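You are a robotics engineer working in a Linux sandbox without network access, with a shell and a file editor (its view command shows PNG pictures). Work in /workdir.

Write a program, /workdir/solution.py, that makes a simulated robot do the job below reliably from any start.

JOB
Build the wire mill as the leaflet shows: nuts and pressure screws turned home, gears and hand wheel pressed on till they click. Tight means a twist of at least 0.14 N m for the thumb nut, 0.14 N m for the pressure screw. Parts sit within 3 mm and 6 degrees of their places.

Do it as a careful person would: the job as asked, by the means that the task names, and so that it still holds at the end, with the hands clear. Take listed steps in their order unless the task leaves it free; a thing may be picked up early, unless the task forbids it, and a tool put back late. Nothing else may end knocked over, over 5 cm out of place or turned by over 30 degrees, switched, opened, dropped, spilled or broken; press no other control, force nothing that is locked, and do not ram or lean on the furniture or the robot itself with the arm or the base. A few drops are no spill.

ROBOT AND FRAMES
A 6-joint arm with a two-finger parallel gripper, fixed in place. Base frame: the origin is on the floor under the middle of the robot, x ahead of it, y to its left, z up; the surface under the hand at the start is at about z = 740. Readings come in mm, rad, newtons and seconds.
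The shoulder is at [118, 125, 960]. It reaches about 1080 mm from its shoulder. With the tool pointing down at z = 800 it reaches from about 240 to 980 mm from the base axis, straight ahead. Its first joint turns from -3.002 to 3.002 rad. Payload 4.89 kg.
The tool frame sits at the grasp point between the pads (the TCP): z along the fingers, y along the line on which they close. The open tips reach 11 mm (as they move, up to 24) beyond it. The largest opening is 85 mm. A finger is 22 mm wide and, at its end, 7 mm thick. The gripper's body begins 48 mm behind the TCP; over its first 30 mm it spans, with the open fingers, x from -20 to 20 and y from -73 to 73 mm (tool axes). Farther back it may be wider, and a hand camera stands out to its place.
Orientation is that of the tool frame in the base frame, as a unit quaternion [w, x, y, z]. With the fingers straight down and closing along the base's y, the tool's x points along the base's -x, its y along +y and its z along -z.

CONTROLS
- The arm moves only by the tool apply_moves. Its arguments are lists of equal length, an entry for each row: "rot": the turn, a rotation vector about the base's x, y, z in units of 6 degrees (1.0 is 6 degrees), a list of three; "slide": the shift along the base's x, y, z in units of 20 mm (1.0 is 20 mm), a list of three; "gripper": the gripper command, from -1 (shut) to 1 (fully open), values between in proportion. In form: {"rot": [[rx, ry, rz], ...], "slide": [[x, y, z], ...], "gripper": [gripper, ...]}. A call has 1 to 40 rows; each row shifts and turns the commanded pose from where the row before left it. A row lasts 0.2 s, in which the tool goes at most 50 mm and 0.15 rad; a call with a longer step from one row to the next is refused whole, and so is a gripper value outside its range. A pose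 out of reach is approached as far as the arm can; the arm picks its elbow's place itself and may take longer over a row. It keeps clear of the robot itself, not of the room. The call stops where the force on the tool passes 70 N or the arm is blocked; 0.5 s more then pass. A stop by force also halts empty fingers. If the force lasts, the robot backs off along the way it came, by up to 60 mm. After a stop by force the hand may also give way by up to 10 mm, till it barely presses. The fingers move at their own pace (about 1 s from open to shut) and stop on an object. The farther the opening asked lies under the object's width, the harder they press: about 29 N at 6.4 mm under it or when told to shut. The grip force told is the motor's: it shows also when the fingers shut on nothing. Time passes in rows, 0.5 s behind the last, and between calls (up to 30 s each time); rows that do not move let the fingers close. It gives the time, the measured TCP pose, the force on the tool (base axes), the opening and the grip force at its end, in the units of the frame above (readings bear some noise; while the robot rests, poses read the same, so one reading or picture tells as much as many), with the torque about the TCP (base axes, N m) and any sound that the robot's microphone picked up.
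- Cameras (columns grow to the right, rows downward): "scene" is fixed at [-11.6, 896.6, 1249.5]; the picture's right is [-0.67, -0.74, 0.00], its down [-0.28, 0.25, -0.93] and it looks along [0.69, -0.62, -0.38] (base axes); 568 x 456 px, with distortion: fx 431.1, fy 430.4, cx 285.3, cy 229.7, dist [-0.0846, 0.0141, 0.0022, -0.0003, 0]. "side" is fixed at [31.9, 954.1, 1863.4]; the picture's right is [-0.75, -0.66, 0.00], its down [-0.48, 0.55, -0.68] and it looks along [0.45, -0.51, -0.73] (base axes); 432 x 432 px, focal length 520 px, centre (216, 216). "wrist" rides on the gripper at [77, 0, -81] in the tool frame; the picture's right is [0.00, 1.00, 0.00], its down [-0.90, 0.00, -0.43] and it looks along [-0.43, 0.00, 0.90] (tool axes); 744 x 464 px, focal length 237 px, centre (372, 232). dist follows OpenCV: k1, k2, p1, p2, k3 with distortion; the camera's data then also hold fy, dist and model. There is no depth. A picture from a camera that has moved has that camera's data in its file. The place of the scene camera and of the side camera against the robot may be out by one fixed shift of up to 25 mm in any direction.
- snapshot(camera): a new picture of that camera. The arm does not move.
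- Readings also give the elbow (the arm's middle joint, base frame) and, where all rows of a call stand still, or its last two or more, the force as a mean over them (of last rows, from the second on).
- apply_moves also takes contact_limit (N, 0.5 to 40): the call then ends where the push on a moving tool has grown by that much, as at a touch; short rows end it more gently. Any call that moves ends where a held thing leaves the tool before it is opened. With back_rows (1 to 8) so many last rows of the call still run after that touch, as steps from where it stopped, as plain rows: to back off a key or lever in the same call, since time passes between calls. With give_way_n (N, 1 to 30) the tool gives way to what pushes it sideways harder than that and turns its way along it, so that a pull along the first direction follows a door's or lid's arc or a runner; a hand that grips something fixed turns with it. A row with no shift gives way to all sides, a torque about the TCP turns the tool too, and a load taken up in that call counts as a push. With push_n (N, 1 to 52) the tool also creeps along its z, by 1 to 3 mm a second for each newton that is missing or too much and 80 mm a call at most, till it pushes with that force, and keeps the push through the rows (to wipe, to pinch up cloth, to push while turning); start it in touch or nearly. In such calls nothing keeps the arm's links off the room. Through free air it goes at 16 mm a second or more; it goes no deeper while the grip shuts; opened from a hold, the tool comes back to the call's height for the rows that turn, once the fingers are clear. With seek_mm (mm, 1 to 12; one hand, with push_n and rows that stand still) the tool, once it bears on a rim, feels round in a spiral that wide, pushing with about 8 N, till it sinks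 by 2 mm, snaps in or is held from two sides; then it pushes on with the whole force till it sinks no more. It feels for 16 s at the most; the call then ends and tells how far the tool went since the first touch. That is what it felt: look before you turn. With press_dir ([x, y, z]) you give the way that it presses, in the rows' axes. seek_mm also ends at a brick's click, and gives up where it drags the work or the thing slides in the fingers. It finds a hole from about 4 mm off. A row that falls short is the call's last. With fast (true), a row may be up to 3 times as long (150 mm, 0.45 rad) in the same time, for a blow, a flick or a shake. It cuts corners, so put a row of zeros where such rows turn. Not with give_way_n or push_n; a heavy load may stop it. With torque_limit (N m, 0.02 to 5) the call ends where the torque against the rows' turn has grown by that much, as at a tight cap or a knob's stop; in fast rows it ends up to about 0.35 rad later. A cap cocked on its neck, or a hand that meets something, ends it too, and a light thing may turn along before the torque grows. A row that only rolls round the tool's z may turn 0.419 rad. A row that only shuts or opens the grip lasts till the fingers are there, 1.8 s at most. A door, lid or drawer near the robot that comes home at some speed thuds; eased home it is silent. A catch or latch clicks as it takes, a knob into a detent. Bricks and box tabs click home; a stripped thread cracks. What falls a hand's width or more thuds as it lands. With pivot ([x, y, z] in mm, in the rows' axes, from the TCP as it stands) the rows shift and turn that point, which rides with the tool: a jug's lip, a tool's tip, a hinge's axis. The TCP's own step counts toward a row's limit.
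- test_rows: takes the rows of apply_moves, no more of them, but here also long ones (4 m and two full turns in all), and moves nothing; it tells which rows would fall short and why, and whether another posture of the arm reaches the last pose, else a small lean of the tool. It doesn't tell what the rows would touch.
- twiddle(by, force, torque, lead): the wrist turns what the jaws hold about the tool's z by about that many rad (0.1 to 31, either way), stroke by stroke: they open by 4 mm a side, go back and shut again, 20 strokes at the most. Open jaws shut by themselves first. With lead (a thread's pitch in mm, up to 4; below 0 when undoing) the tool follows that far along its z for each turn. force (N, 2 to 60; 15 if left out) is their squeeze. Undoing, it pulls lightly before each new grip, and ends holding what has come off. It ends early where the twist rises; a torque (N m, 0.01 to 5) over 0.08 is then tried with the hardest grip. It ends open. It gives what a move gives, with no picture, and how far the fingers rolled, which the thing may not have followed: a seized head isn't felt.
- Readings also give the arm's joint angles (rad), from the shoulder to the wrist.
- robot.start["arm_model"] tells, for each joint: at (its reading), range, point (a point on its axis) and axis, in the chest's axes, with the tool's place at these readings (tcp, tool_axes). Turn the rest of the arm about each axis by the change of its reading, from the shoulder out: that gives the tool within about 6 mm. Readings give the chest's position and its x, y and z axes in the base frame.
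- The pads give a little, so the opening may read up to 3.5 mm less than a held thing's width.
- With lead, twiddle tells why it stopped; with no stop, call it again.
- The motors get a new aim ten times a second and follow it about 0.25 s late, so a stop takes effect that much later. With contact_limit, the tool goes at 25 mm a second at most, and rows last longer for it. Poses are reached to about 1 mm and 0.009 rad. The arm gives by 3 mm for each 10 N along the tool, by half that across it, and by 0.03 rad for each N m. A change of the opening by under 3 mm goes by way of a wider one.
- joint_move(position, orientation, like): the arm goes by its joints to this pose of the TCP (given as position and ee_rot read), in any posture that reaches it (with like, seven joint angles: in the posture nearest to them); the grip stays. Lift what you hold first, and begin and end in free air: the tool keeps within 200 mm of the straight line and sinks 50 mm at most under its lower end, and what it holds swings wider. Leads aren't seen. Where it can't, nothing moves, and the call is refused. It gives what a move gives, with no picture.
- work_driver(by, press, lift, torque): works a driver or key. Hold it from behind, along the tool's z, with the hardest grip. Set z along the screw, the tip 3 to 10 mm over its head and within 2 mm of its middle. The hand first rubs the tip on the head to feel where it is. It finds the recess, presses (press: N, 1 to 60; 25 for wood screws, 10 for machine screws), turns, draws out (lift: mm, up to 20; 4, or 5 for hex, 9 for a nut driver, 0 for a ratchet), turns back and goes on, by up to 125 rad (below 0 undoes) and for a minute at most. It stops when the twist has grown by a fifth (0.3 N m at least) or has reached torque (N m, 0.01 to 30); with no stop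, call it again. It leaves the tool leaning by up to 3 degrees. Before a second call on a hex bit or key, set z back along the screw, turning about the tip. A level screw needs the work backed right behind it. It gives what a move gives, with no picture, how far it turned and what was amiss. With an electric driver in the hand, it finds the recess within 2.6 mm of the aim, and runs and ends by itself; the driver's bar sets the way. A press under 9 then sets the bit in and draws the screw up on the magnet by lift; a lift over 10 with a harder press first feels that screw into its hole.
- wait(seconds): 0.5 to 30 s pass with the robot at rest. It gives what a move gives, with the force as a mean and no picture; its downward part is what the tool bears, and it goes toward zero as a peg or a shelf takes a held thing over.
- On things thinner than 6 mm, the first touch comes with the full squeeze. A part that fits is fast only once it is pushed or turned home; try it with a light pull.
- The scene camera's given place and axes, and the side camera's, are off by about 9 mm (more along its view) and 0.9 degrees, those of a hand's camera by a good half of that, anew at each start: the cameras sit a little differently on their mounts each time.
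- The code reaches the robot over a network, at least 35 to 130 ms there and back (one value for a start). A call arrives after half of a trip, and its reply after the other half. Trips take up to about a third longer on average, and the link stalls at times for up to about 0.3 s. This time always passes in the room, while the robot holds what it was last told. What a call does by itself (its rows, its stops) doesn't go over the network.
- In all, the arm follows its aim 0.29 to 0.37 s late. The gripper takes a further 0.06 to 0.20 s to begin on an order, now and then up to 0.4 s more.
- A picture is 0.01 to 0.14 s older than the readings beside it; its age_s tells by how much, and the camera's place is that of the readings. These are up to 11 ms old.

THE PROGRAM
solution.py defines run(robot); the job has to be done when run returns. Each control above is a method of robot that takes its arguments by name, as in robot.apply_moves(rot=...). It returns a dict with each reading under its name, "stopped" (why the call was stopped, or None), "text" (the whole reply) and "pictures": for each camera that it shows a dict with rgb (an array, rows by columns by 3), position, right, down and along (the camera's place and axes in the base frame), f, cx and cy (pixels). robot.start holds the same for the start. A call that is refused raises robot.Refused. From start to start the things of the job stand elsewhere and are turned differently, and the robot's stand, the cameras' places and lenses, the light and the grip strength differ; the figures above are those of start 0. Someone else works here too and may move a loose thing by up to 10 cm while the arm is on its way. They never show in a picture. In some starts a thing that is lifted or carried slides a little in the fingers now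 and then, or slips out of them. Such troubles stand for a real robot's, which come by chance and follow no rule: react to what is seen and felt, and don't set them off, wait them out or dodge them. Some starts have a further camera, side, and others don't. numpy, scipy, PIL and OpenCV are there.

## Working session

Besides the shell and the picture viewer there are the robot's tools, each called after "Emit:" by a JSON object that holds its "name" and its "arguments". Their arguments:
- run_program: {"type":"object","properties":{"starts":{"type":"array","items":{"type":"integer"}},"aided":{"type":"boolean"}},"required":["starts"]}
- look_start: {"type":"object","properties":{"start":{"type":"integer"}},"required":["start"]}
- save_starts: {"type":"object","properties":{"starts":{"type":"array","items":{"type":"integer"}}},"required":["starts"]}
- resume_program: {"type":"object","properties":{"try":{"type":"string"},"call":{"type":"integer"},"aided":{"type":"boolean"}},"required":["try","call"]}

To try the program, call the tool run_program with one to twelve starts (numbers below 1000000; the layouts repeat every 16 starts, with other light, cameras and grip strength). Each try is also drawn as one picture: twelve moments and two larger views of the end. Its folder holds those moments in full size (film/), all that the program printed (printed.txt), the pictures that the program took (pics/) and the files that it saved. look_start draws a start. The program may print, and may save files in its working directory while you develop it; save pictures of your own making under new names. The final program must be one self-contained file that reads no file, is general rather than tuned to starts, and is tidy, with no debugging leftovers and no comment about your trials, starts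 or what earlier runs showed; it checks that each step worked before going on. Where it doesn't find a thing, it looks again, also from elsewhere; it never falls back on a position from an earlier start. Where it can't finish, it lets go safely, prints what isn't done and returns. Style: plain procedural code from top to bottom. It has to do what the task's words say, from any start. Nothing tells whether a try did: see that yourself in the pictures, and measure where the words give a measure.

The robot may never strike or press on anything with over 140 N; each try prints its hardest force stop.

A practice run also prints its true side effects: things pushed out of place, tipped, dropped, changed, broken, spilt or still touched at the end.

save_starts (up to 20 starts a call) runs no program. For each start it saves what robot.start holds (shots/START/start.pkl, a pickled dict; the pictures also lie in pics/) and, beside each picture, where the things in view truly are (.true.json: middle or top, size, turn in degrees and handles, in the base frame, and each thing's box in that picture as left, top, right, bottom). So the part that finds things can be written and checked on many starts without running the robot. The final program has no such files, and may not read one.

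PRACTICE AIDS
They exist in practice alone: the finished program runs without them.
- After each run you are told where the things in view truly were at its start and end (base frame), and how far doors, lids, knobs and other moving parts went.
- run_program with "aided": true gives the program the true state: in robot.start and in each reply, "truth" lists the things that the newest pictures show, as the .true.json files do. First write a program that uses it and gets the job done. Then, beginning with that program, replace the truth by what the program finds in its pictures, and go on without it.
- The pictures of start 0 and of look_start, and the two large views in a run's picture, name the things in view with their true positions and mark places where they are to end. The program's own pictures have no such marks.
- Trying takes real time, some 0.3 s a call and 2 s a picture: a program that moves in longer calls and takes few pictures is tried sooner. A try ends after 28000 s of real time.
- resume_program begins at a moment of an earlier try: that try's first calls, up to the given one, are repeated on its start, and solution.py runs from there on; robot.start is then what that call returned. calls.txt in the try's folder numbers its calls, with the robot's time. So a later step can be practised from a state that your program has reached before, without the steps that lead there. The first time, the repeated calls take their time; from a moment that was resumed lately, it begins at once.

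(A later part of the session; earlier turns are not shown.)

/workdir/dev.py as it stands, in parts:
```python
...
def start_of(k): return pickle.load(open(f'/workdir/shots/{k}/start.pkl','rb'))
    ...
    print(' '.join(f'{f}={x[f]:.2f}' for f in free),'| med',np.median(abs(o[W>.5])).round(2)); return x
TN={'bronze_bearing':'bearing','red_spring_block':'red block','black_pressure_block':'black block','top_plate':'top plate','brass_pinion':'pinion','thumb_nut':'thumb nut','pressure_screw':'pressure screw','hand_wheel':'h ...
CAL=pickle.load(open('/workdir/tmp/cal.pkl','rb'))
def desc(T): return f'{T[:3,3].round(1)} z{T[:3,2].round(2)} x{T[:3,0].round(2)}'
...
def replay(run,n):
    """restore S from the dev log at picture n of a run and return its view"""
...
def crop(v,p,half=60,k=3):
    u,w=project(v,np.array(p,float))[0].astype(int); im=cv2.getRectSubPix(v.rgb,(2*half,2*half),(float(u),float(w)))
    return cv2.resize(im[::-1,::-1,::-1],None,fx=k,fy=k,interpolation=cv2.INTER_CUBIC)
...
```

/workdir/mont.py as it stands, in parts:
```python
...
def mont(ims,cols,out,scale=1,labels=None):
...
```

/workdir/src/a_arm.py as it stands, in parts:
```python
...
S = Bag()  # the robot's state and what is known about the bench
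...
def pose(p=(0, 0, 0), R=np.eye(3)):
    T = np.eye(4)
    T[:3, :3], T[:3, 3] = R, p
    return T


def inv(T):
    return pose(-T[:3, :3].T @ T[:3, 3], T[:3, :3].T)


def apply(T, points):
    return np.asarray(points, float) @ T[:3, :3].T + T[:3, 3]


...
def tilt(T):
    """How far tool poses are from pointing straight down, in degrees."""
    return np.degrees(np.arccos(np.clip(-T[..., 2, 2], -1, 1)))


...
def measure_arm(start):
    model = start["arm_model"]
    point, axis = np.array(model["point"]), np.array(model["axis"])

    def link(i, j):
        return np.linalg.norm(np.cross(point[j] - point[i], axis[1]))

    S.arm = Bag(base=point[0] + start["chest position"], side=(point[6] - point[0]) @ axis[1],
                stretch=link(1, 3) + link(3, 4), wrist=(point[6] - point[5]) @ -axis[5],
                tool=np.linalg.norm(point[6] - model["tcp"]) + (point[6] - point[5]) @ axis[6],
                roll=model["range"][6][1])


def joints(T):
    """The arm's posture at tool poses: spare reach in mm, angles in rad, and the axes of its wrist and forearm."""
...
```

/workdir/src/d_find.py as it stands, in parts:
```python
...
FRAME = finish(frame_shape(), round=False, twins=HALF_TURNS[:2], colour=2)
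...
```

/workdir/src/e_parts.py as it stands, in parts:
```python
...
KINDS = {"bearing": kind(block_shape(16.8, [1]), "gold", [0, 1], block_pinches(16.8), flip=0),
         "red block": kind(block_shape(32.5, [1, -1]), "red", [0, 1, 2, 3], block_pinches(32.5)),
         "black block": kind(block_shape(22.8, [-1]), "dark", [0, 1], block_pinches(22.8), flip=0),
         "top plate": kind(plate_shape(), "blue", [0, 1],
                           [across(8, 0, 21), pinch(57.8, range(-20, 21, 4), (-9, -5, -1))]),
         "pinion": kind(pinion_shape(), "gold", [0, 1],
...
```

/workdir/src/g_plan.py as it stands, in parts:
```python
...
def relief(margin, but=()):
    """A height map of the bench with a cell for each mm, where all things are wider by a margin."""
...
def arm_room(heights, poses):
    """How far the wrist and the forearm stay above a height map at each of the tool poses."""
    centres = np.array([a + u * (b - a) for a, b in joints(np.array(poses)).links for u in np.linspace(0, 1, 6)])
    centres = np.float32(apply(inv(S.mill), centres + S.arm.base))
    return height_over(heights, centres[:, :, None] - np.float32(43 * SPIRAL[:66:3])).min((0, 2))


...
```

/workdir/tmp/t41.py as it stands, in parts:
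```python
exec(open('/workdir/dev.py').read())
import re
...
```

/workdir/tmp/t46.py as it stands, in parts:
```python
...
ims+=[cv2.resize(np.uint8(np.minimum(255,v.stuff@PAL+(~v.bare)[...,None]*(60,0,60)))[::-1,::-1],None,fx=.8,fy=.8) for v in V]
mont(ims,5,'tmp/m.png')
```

View /workdir/runs/017_start37/film.png

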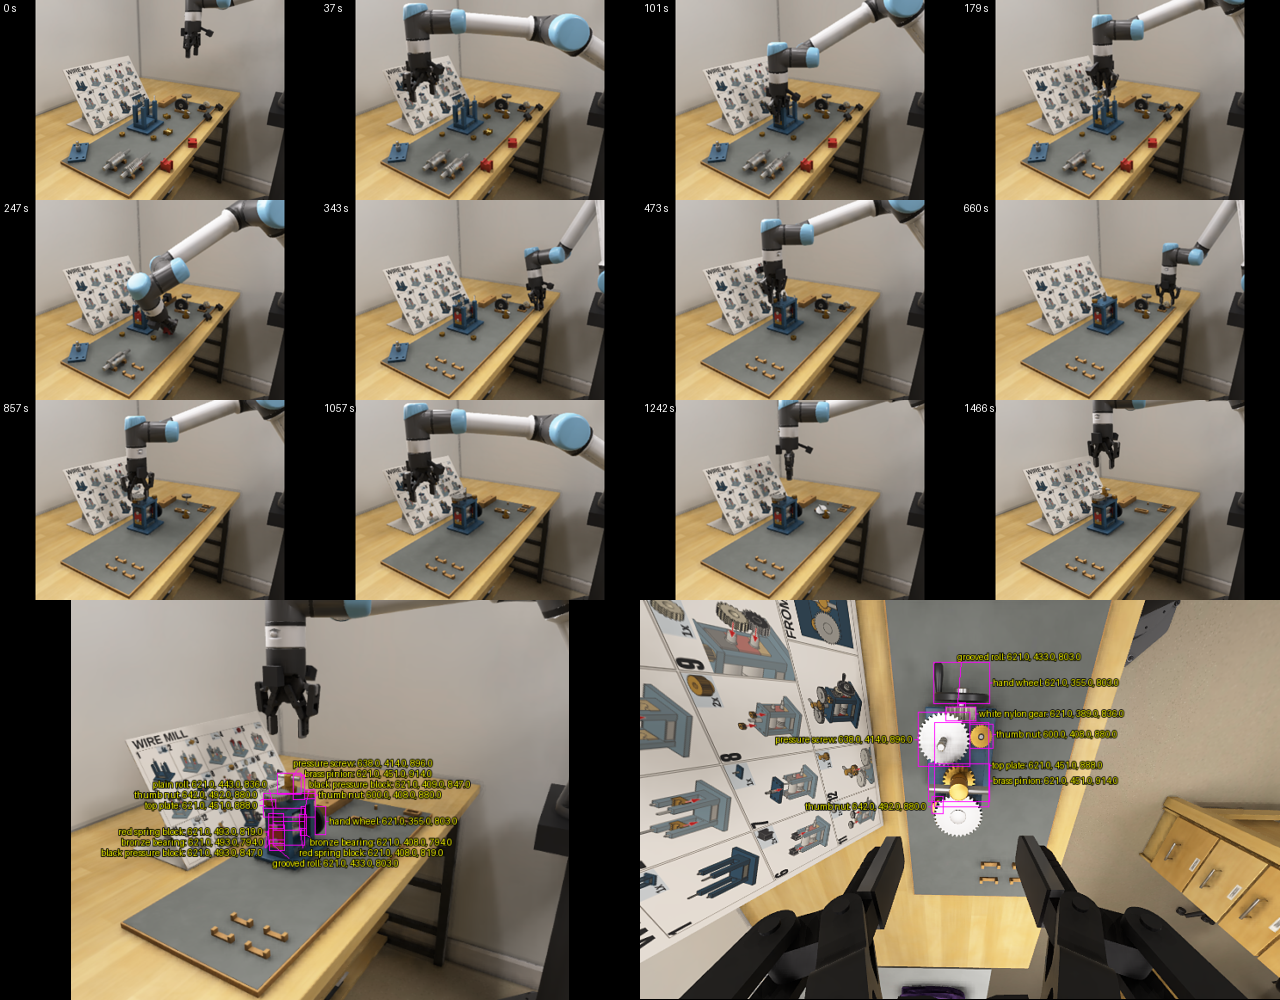

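```bash
cd /workdir && cat > tmp/t47.py <<'EOF'
exec(open('/workdir/dev.py').read())
run='017_start37'; s=KINDS['pressure screw']; ims=[]
for n,p in [(70,(25,-339,25)),(73,(25,-339,25)),(74,(25,-339,25)),(76,(25,-339,25)),(77,None),(102,None),(110,None),(111,(-110,120,27)),(115,(-110,120,27)),(116,None)]:
    v=replay(run,n)
    if p is None: p=(S.tool@S.hold)[:3,3]
    ims.append(crop(v,p,75,2))
mont(ims,5,'tmp/m.png')
EOF
python tmp/t47.py; sed -n '387,460p' runs/017_start37/log.txt | grep -v -e 'find.* 0\.[01]' -e stroke | cut -c1-190; echo; grep -B22 -A14 TROUBLE runs/017_start23/log.txt | cut -c1-190
```

```text
1302.3 #657 p134 there pinion 3 2.82 0.85 1.59
1302.3 #657 p134 find pressure screw 0.21 0 0.80 <[-71.3,-205.4,8.2] z[-0.08,-0.18,-0.98] x[-0.27,-0.94,0.2]>
1302.3 #657 p134 find pressure screw 0.21 0 0.52 <[-71.3,-205.4,8.2] z[-0.08,-0.18,-0.98] x[-0.27,-0.94,0.2]>
1341.1 #667 p139 find pressure screw 0 0 0.35 None
1341.1 #667 p139 find pressure screw 0 0 0.35 None
1341.1 #667 p139 find pressure screw 0 0 0.31 None
1362.7 #673 p142 there pinion 2 2.77 0.91 0.56
1386.8 #679 p145 there pinion 2 2.81 0.84 1.42
1386.8 #679 p145 find pressure screw 0.32 0 0.71 <[-71.7,-200.0,25.8] z[-0.09,0.9,0.44] x[-0.08,-0.44,0.89]>
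1386.8 #679 p145 plan pressure screw True 50 68 1.64 0.00 26.55 37.50 <[-71.7,-200.0,25.8] z[-0.09,0.9,0.44] x[-1.0,-0.1,0.0]>
1401.5 #681 p146 confirm pressure screw 0.12 [0.15] 1.41 0.92 1.31 False <[-71.2,-200.7,25.8] z[-0.1,0.89,0.44] x[-0.99,-0.11,-0.0]>
      err [1.7,-18.7,-14.5] tilt 148
1401.5 #681 p146 there pinion 1 2.85 0.94 1.32
1407.0 #684 p146 gripped pressure screw 50 51.30 [0.28,-0.57,0.2]
1411.7 #687 p147 inhand pressure screw [0.12,0.15,0.16,0.15,0.1] [-0.0,0.36,-0.07,0.15,0.01,0.01] True <[1.2,-41.1,173.9] z[0.0,-0.0,1.0] x[-1.0,-0.0,0.0]>
      err [-0.5,5.0,-22.8] tilt 146
1416.2 #690 p147 entered True 1.76 [-0.6,0.3,-1.1]
1417.1 #691 p147 deep False 1.26 0.00 [1.5,0.0,1.8]
1438.7 #699 p147 TROUBLE the pressure screw does not turn home
1438.7 #699 p147 FAILED the pressure screw does not turn home
1438.7 #699 p147 STEP 16 pinion
   cpu 244 real 2389
1438.7 #699 p147 plan pinion True 56 74 1.58 0.00 0.00 0.00 <[-112.0,-172.2,18.0] z[-0.0,-0.0,1.0] x[-0.94,0.34,-0.0]>
1443.4 #701 p148 confirm pinion 0.50 [0.35] 2.78 0.92 1.00 False <[-112.1,-173.1,18.0] z[-0.0,-0.0,1.0] x[-0.94,0.34,0.0]>
      err [0.15,-0.99,-0.15] tilt 0
1451.5 #707 p148 gripped pinion 56 56.00 [0.48,-0.26,0.23]
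1456.0 #710 p149 inhand pinion [0.54,0.52,0.29,0.45,0.54] [0.1,0.1,-0.2,0.0,0.6,-1.6] True <[0.4,0.0,190.1] z[0.01,-0.0,1.0] x[-1.0,0.03,0.01]>
      err [-0.32,-0.86,-0.09] tilt 0
1460.1 #713 p149 entered False 11.96 [-0.6,0.4,-0.7]
1461.4 #714 p149 deep False 0.56 0.00 [0.6,0.9,0.9]
1464.6 #717 p150 seated pinion 1 [0.55,0.55] 2.71 0.59 [0.3,0.54,0.86] 1.02
      true [-0.2,0.9,161.9] tilt 0
1466.1 #718 p150 END cpu 247 real 2425

 889.2 #456 p68 confirm pressure screw 0.37 [0.28] 1.58 0.56 0.73 False <[-61.1,-181.2,6.4] z[-0.0,-0.0,-1.0] x[-0.16,-0.99,0.0]>
      err [-61.5,-223.4,-106.8] tilt 0
 895.3 #460 p68 gripped pressure screw 50 51.10 [0.06,-0.23,0.42]
 900.8 #463 p69 inhand pressure screw [0.33,0.31,0.35,0.26,0.37] [-0.57,-0.1,-0.35,0.11,0.54,0.07] True <[-131.2,-151.1,47.1] z[-0.98,-0.18,0.01] x[0.04,-0.17,0.98]>
      err [-115.0,-190.3,-83.2] tilt 0
 907.1 #467 p69 plan pressure screw True 50 68 2.36 0.00 52.50 37.50 <[-130.0,-150.0,27.0] z[-0.98,-0.17,0.0] x[0.17,-0.98,0.0]>
 912.3 #469 p70 confirm pressure screw 0.22 [0.19] 1.47 0.35 3.64 False <[-133.1,-151.5,27.0] z[-0.99,-0.17,0.0] x[0.17,-0.99,0.0]>
      err [-116.8,-190.9,-103.2] tilt 0
 912.3 #469 p70 there pinion 1 2.42 0.94 1.47
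 918.1 #473 p70 gripped pressure screw 50 50.70 [0.28,0.53,-0.33]
 923.9 #476 p71 inhand pressure screw [0.25,0.3,0.33,0.3,0.32] [0.0,-0.6,0.3,1.7,0.0,0.0] True <[-1.4,-41.1,173.8] z[-0.0,-0.03,1.0] x[1.0,0.0,0.0]>
      err [-1.7,-82.8,26.8] tilt 0
 930.0 #482 p71 entered True 9.85 [0.92,0.92,0.8]
 935.8 #483 p71 sought 4.26 [-0.0,-0.3,5.3]
 936.8 #485 p72 inhand pressure screw [0.32,0.34,0.27,0.33,0.34] [0.0,-0.1,-0.9,3.0,0.0,0.3] True <[0.1,-41.3,172.3] z[0.01,-0.05,1.0] x[1.0,0.0,-0.01]>
      err [-0.4,-82.6,25.3] tilt 0
 940.2 #488 p72 entered True 8.98 [-0.21,-0.49,0.3]
 945.5 #489 p72 sought 3.25 [0.2,-0.0,5.3]
 946.5 #491 p73 inhand pressure screw [0.33,0.32,0.31,0.32,0.34] [0.1,-0.6,-0.4,2.4,0.0,0.3] True <[-1.1,-40.6,172.6] z[0.0,-0.04,1.0] x[1.0,0.0,-0.0]>
      err [-1.5,-82.2,25.6] tilt 0
 950.7 #495 p73 entered True 8.79 [0.43,0.85,0.3]
 954.3 #496 p73 sought 3.13 [-1.3,-0.2,4.8]
 955.4 #497 p73 TROUBLE the pressure screw does not go into its place
 959.9 #499 p74 inhand pressure screw [0.24,0.24,0.26,0.25,0.19] [0.5,0.1,-0.2,0.1,-1.1,0.0] True <[-131.2,-152.1,47.5] z[-0.99,-0.17,-0.02] x[0.17,-0.99,0.0]>
      err [-114.9,-191.4,-82.3] tilt 0
 966.1 #503 p74 plan pressure screw True 50 68 2.35 0.00 52.50 37.50 <[-133.1,-151.5,27.0] z[-0.99,-0.17,0.0] x[0.17,-0.99,0.0]>
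 968.6 #505 p75 confirm pressure screw 0.24 [0.17] 1.43 0.27 4.08 False <[-135.9,-151.8,27.0] z[-0.99,-0.12,0.0] x[0.12,-0.99,0.0]>
      err [-119.5,-191.9,-103.2] tilt 0
 968.6 #505 p75 there pinion 1 2.48 0.93 1.99
 975.2 #510 p75 gripped pressure screw 50 50.70 [-0.36,0.36,-0.13]
 981.0 #513 p76 inhand pressure screw [0.24,0.38,0.23,0.38,0.35] [0.0,-1.6,-3.9,-2.1,0.1,-0.2] False <[0.3,-43.6,168.7] z[-0.0,0.04,1.0] x[1.0,0.0,0.0]>
      err [-0.0,-86.4,21.6] tilt 0
 987.8 #519 p76 entered True -0.20 [-1.6,1.4,0.0]
 988.6 #520 p76 deep False -0.20 0.00 [-7.2,1.6,-2.2]
 998.7 #525 p76 stroke 0 0.33 50.20 2.90 [-0.28,-0.28,-0.9] [-0.02 0.00 0.03] -59.99 None
1004.2 #527 p76 stroke 1 0.67 50.40 3.90 [-2.0,2.4,-0.3] [0.00 -0.01 0.02] -60.23 None
1008.9 #529 p76 stroke 2 1.00 50.40 4.40 [0.21,0.35,0.5] [-0.05 0.01 0.02] -60.11 None
```

View /workdir/tmp/m.png

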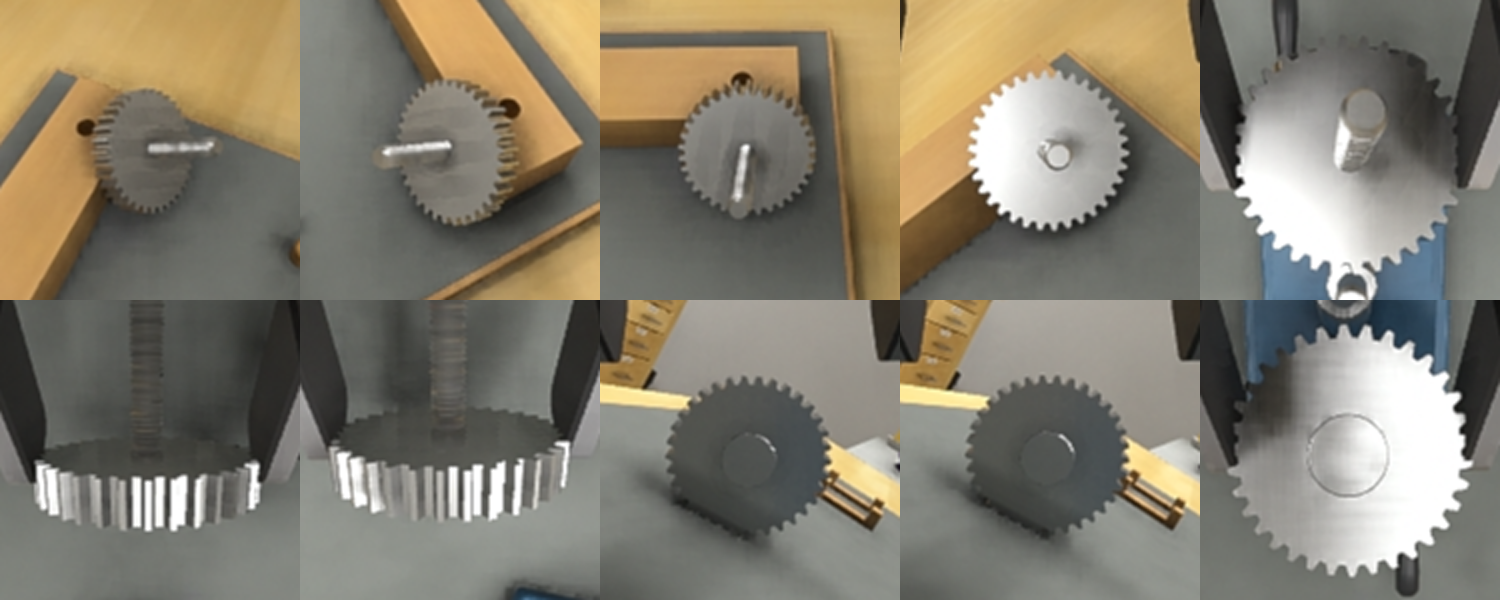

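```bash
cd /workdir && grep -B8 -A8 TROUBLE runs/017_start28/log.txt | cut -c1-330; grep -B3 -A3 'forearm' runs/017_start28/replies.txt | cut -c1-420; echo; grep -B12 -A10 'missed' runs/017_start36/log.txt | cut -c1-200; echo; grep -A30 'screw slipped' runs/017_start35/log.txt | grep -v stroke | cut -c1-200
```

```text
 104.9 #50 p18 seated bearing 1 [0.68,0.68] 2.60 0.68 [-0.34,0.05,-0.02] 0.33
      true [0.2,42.0,42.1] tilt 0
 104.9 #50 p18 STEP 1 bearing
   cpu 37 real 268
 104.9 #50 p18 plan bearing False 33.60 40.60 5.10 0.00 41.90 15.50 <[126.5,239.7,1.8] z[0.28,-0.18,0.94] x[0.51,0.86,0.01]>
 109.9 #52 p19 confirm bearing 0.65 [0.65,0.49] 2.51 1.00 1.20 False <[126.6,238.7,1.8] z[0.29,-0.17,0.94] x[0.5,0.86,0.01]>
      err [-0.27,-0.44,-0.3] tilt 21
 109.9 #52 p19 there top plate 1 2.81 0.80 1.24
 116.9 #57 p19 TROUBLE the arm did not get through: stopped in row 1: the arm was blocked (forearm on something outside); the commanded pose is now the measured one
 127.2 #64 p22 there bearing 3 2.28 1.00 0.97
 127.2 #64 p22 there top plate 1 2.92 0.87 1.05
 127.2 #64 p22 plan bearing False 39.60 54.60 7.04 0.00 28.17 15.50 <[126.6,238.7,1.8] z[0.29,-0.17,0.94] x[0.5,0.86,0.01]>
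 131.3 #66 p23 confirm bearing 0.55 [0.55,0.46] 2.16 1.00 0.72 False <[126.7,239.4,1.8] z[0.29,-0.17,0.94] x[0.5,0.86,0.01]>
      err [-0.15,0.25,-0.3] tilt 21
 131.3 #66 p23 there top plate 1 3.04 0.94 0.56
 136.5 #69 p23 gripped bearing 39.60 40.30 [0.45,0.41,-0.07]
 141.4 #72 p24 inhand bearing [0.58,0.58,0.41,0.56,0.58] [0.51,0.18,-0.41,0.03,0.67,0.38] True <[-119.3,-10.7,34.5] z[0.36,0.12,0.92] x[0.44,0.85,-0.28]>
#49 104.9 apply_moves 13  p[9.0,17.1,172.5] F[-0.07,-0.35,0.3] T[-0.03,-0.01,-0.02] gap 84.8 0.0 
#51 109.9 apply_moves 14  p[118.6,181.3,67.4] F[0.42,-0.28,0.0] T[0.01,-0.01,-0.01] gap 41.2 0.1 
#53 111.7 apply_moves 3  p[123.2,210.0,33.6] F[-0.0,-0.42,0.2] T[0.0,0.01,-0.03] gap 41.2 0.1 
#54 113.2 apply_moves 4 {'contact_limit': 5} p[125.2,218.5,31.0] F[-0.14,-0.28,-0.3] T[-0.05,-0.01,-0.0] gap 41.2 0.1 the forearm leant on something, up to 29 N
#55 114.1 apply_moves 1  p[126.0,219.3,30.6] F[-0.21,-0.35,0.6] T[0.01,0.02,-0.02] gap 41.2 0.0 the forearm leant on something, up to 51 N | hardest press of base, trunk or arm so far: 51 N
#56 116.0 apply_moves 1  p[124.1,215.3,41.7] F[0.49,-0.07,-0.1] T[0.03,-0.01,0.04] gap 41.2 0.1 the forearm leant on something, up to 77 N | hardest press of base, trunk or arm so far: 77 N | stops so far: 1 | stopped in row 1: the arm was blocked (forearm on something outside); the commanded pose is now the measured one
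#57 116.9 apply_moves 1  p[125.9,218.7,32.2] F[0.57,0.14,0.1] T[-0.03,0.0,-0.01] gap 41.2 0.0 the forearm leant on something, up to 10 N | hardest press of base, trunk or arm so far: 77 N | stops so far: 1
#58 118.0 apply_moves 2  p[123.7,203.2,49.2] F[0.0,0.57,0.2] T[-0.01,-0.01,0.01] gap 41.2 0.1 the forearm leant on something, up to 11 N | hardest press of base, trunk or arm so far: 77 N | stops so far: 1
#59 123.1 apply_moves 21  p[51.4,238.4,144.1] F[0.1,-0.4,-1.2] T[0.02,-0.04,0.0] gap 85.2 0.1 hardest press of base, trunk or arm so far: 77 N | stops so far: 1
#61 124.8 apply_moves 4  p[98.7,219.0,161.6] F[1.1,-0.8,-0.4] T[-0.01,-0.04,0.0] gap 85.2 0.0 hardest press of base, trunk or arm so far: 77 N | stops so far: 1
#63 127.2 apply_moves 7  p[115.6,209.4,164.3] F[0.6,-1.1,0.3] T[0.0,0.01,-0.02] gap 85.2 0.0 hardest press of base, trunk or arm so far: 77 N | stops so far: 1

      err [0.3,1.3,1.5] tilt 92
 348.6 #191 p41 entered False 10.42 [-0.3,0.7,-3.7]
 350.0 #192 p41 deep False 1.52 0.00 [-0.7,-1.0,1.7]
 354.2 #195 p42 seated plain roll 1 [0.64,0.64] 2.45 0.46 [-0.17,-0.24,0.31] 0.50
      true [-0.9,-7.7,84.0] tilt 90
 354.2 #195 p42 STEP 6 black block
   cpu 69 real 650
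 354.2 #195 p42 plan black block True 22.60 37.60 1.59 7.50 0.00 0.00 <[-138.0,63.9,11.4] z[-0.0,0.0,1.0] x[-0.17,0.98,-0.0]>
 360.5 #197 p43 confirm black block 0.69 [0.69,0.62] 2.84 0.92 0.80 False <[-137.7,63.2,11.4] z[-0.0,0.0,1.0] x[-0.17,0.99,-0.0]>
      err [0.09,-0.16,0.42] tilt 0
 360.5 #197 p43 there thumb nut 1 2.67 1.00 0.53
 368.1 #203 p43 gripped black block 22.60 0.00 [-0.22,-0.4,-0.27]
 370.9 #205 p43 TROUBLE the fingers missed the black block
 379.8 #212 p46 there black block 3 0.05 0.03 0.07
 379.8 #212 p46 there thumb nut 3 2.75 0.98 0.73
 379.8 #212 p46 there thumb nut 3 2.73 0.89 0.28
 379.8 #212 p46 find black block 0.70 0 0.61 <[-134.0,-18.3,11.4] z[-0.0,0.0,1.0] x[-0.59,0.81,-0.0]>
 379.8 #212 p46 plan black block True 22.60 37.60 1.57 7.50 0.00 0.00 <[-134.0,-18.3,11.4] z[-0.0,0.0,1.0] x[-0.59,0.81,-0.0]>
 384.8 #214 p47 confirm black block 0.66 [0.66,0.63] 2.76 0.92 0.58 False <[-133.5,-18.2,11.4] z[0.0,0.0,1.0] x[-0.59,0.81,-0.0]>
      err [0.37,-0.49,0.42] tilt 0
 384.8 #214 p47 there thumb nut 1 2.36 0.97 0.54
 389.7 #217 p47 gripped black block 22.60 22.80 [0.33,0.04,0.13]
 402.3 #221 p48 inhand black block [0.69,0.71,0.65,0.47,0.71] [0.2,-0.0,-1.4,-0.0,1.1,0.2] True <[1.1,43.5,150.3] z[0.03,0.0,1.0] x[-0.01,1.0,-0.0]>

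 742.8 #377 p64 TROUBLE the pressure screw slipped out of the fingers
 752.8 #385 p67 find pressure screw 0.36 0 0.74 <[-70.8,-411.6,13.3] z[0.84,0.02,0.55] x[-0.54,0.15,0.83]>
 752.8 #385 p67 plan pressure screw True 50 68 0.92 0.00 0.00 0.00 <[-108.1,0.1,40.2] z[-0.0,0.0,1.0] x[1.0,0.01,0.0]>
 764.6 #387 p68 confirm pressure screw 0.31 [0.31] 2.69 0.59 0.47 False <[-107.7,-0.3,40.2] z[-0.0,0.0,1.0] x[1.0,0.01,0.0]>
      err [0.38,0.15,-0.04] tilt 0
 772.1 #392 p68 gripped pressure screw 50 51.00 [0.44,0.15,-0.24]
 777.1 #395 p69 inhand pressure screw [0.3,0.2,0.22,0.19,0.28] [0.11,0.35,-0.02,-0.39,-0.03,0.26] True <[-0.4,42.8,172.4] z[0.0,0.01,1.0] x[0.5,-0.87,0.0]>
      err [-0.3,0.2,1.1] tilt 0
 782.4 #399 p69 entered False 1.08 [-1.9,-0.5,-1.0]
 783.4 #400 p69 deep False 0.28 0.00 [-0.7,0.2,0.0]
 905.1 #446 p69 twiddle 0.22 the twist at the wrist rose to the torque asked for
 907.1 #448 p70 seated pressure screw 1 [0.34,0.34] 2.94 0.88 [-0.08,0.2,0.57] 0.26
      true [-0.1,42.5,130.3] tilt 0
```

```bash
cd /workdir && sed -n '52,58p' runs/017_start28/calls.txt | cut -c1-300; grep -l 'leant' runs/01[2-7]*/replies.txt; cat > tmp/t48.py <<'EOF'
exec(open('/workdir/dev.py').read())
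measure_arm(start_of(12)); v=replay('017_start28',19); T=S.tool@pose(56*Z); print(desc(T),tilt(T))
j=joints(T); print('spare',j.spare)
L=apply(inv(S.mill),np.array(j.links)+S.arm.base); print(L)
P=FRAME.skin
for a,b in L:
    u=np.clip((P-a)@(b-a)/((b-a)@(b-a)),0,1); d=np.linalg.norm(P-a-u[:,None]*(b-a),axis=1); print('dist to frame',d.min(),P[d.argmin()],u[d.argmin()])
print(arm_room(relief(4),[T]),arm_room(relief(1),[T]))
print(start_of(12)['arm_model'])
EOF
python tmp/t48.py
```

```text
52 109.9 s snapshot
53 111.7 s apply_moves
54 113.2 s apply_moves
55 114.1 s apply_moves
56 116.0 s apply_moves
57 116.9 s apply_moves
58 118.0 s apply_moves
runs/014_start10/replies.txt
runs/015_start15/replies.txt
runs/015_start4/replies.txt
runs/017_start28/replies.txt
[123.5 218.   25.5] z[ 0.09  0.66 -0.75] x[0.58 0.58 0.58] 41.488157806240196
spare 7.695946894723647
[[[ 107.58   98.46  161.88]
  [ 100.6    45.93  221.81]]

 [[ 110.8    62.54  210.87]
  [   9.3    20.75  162.4 ]]

 [[  17.76   24.23  166.44]
  [  74.06 -112.52  166.44]]

 [[  66.07  -93.1   166.44]
  [-302.3  -252.34  243.16]]]
dist to frame 101.29883660354602 [ 22.5  44.6 136. ] 0.2925989302350399
dist to frame 35.277140359105964 [ 19.44  39.45 134.03] 0.9697084216178518
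dist to frame 35.84678933303721 [ 19.44  39.45 134.03] 0.0
dist to frame 79.59133617964795 [ 29.  -50.  110.4] 0.014925635569139915
[15.35] [19.91]
{'at': [-1.19433, -0.2049, 0.0, 1.87483, 1.67063, 1.57167, -1.19555], 'range': [[-2.96706, 2.96706], [-1.65806, 1.95477], [0.0, 0.0], [0.03491, 2.86234], [-1.15192, 4.76475], [-2.96706, 2.96706], [-3.05433, 3.05433]], 'point': [[60.0, 0.0, 0.0], [188.3, 50.7, 0.0], [188.3, 50.7, 0.0], [34.7, 83.0, 416.1], [178.1, -279.8, 377.3], [296.2, -233.1, 377.3], [332.9, -326.2, 277.4]], 'axis': [[0.0, 0.0, 1.0], [0.93, 0.3676, 0.0], [0.0, 0.0, 0.0], [0.93, 0.3676, 0.0], [-0.93, -0.3676, 0.0], [-0.3676, 0.93, -0.0008], [-0.0005, -0.001, -1.0]], 'slides': [False, False, False, False, False, False, False], 'tcp': [332.8, -326.3, 135.3], 'tool_axes': [[-1.0, -0.0011, 0.0005], [-0.0011, 1.0, -0.001], [-0.0005, -0.001, -1.0]]}
```

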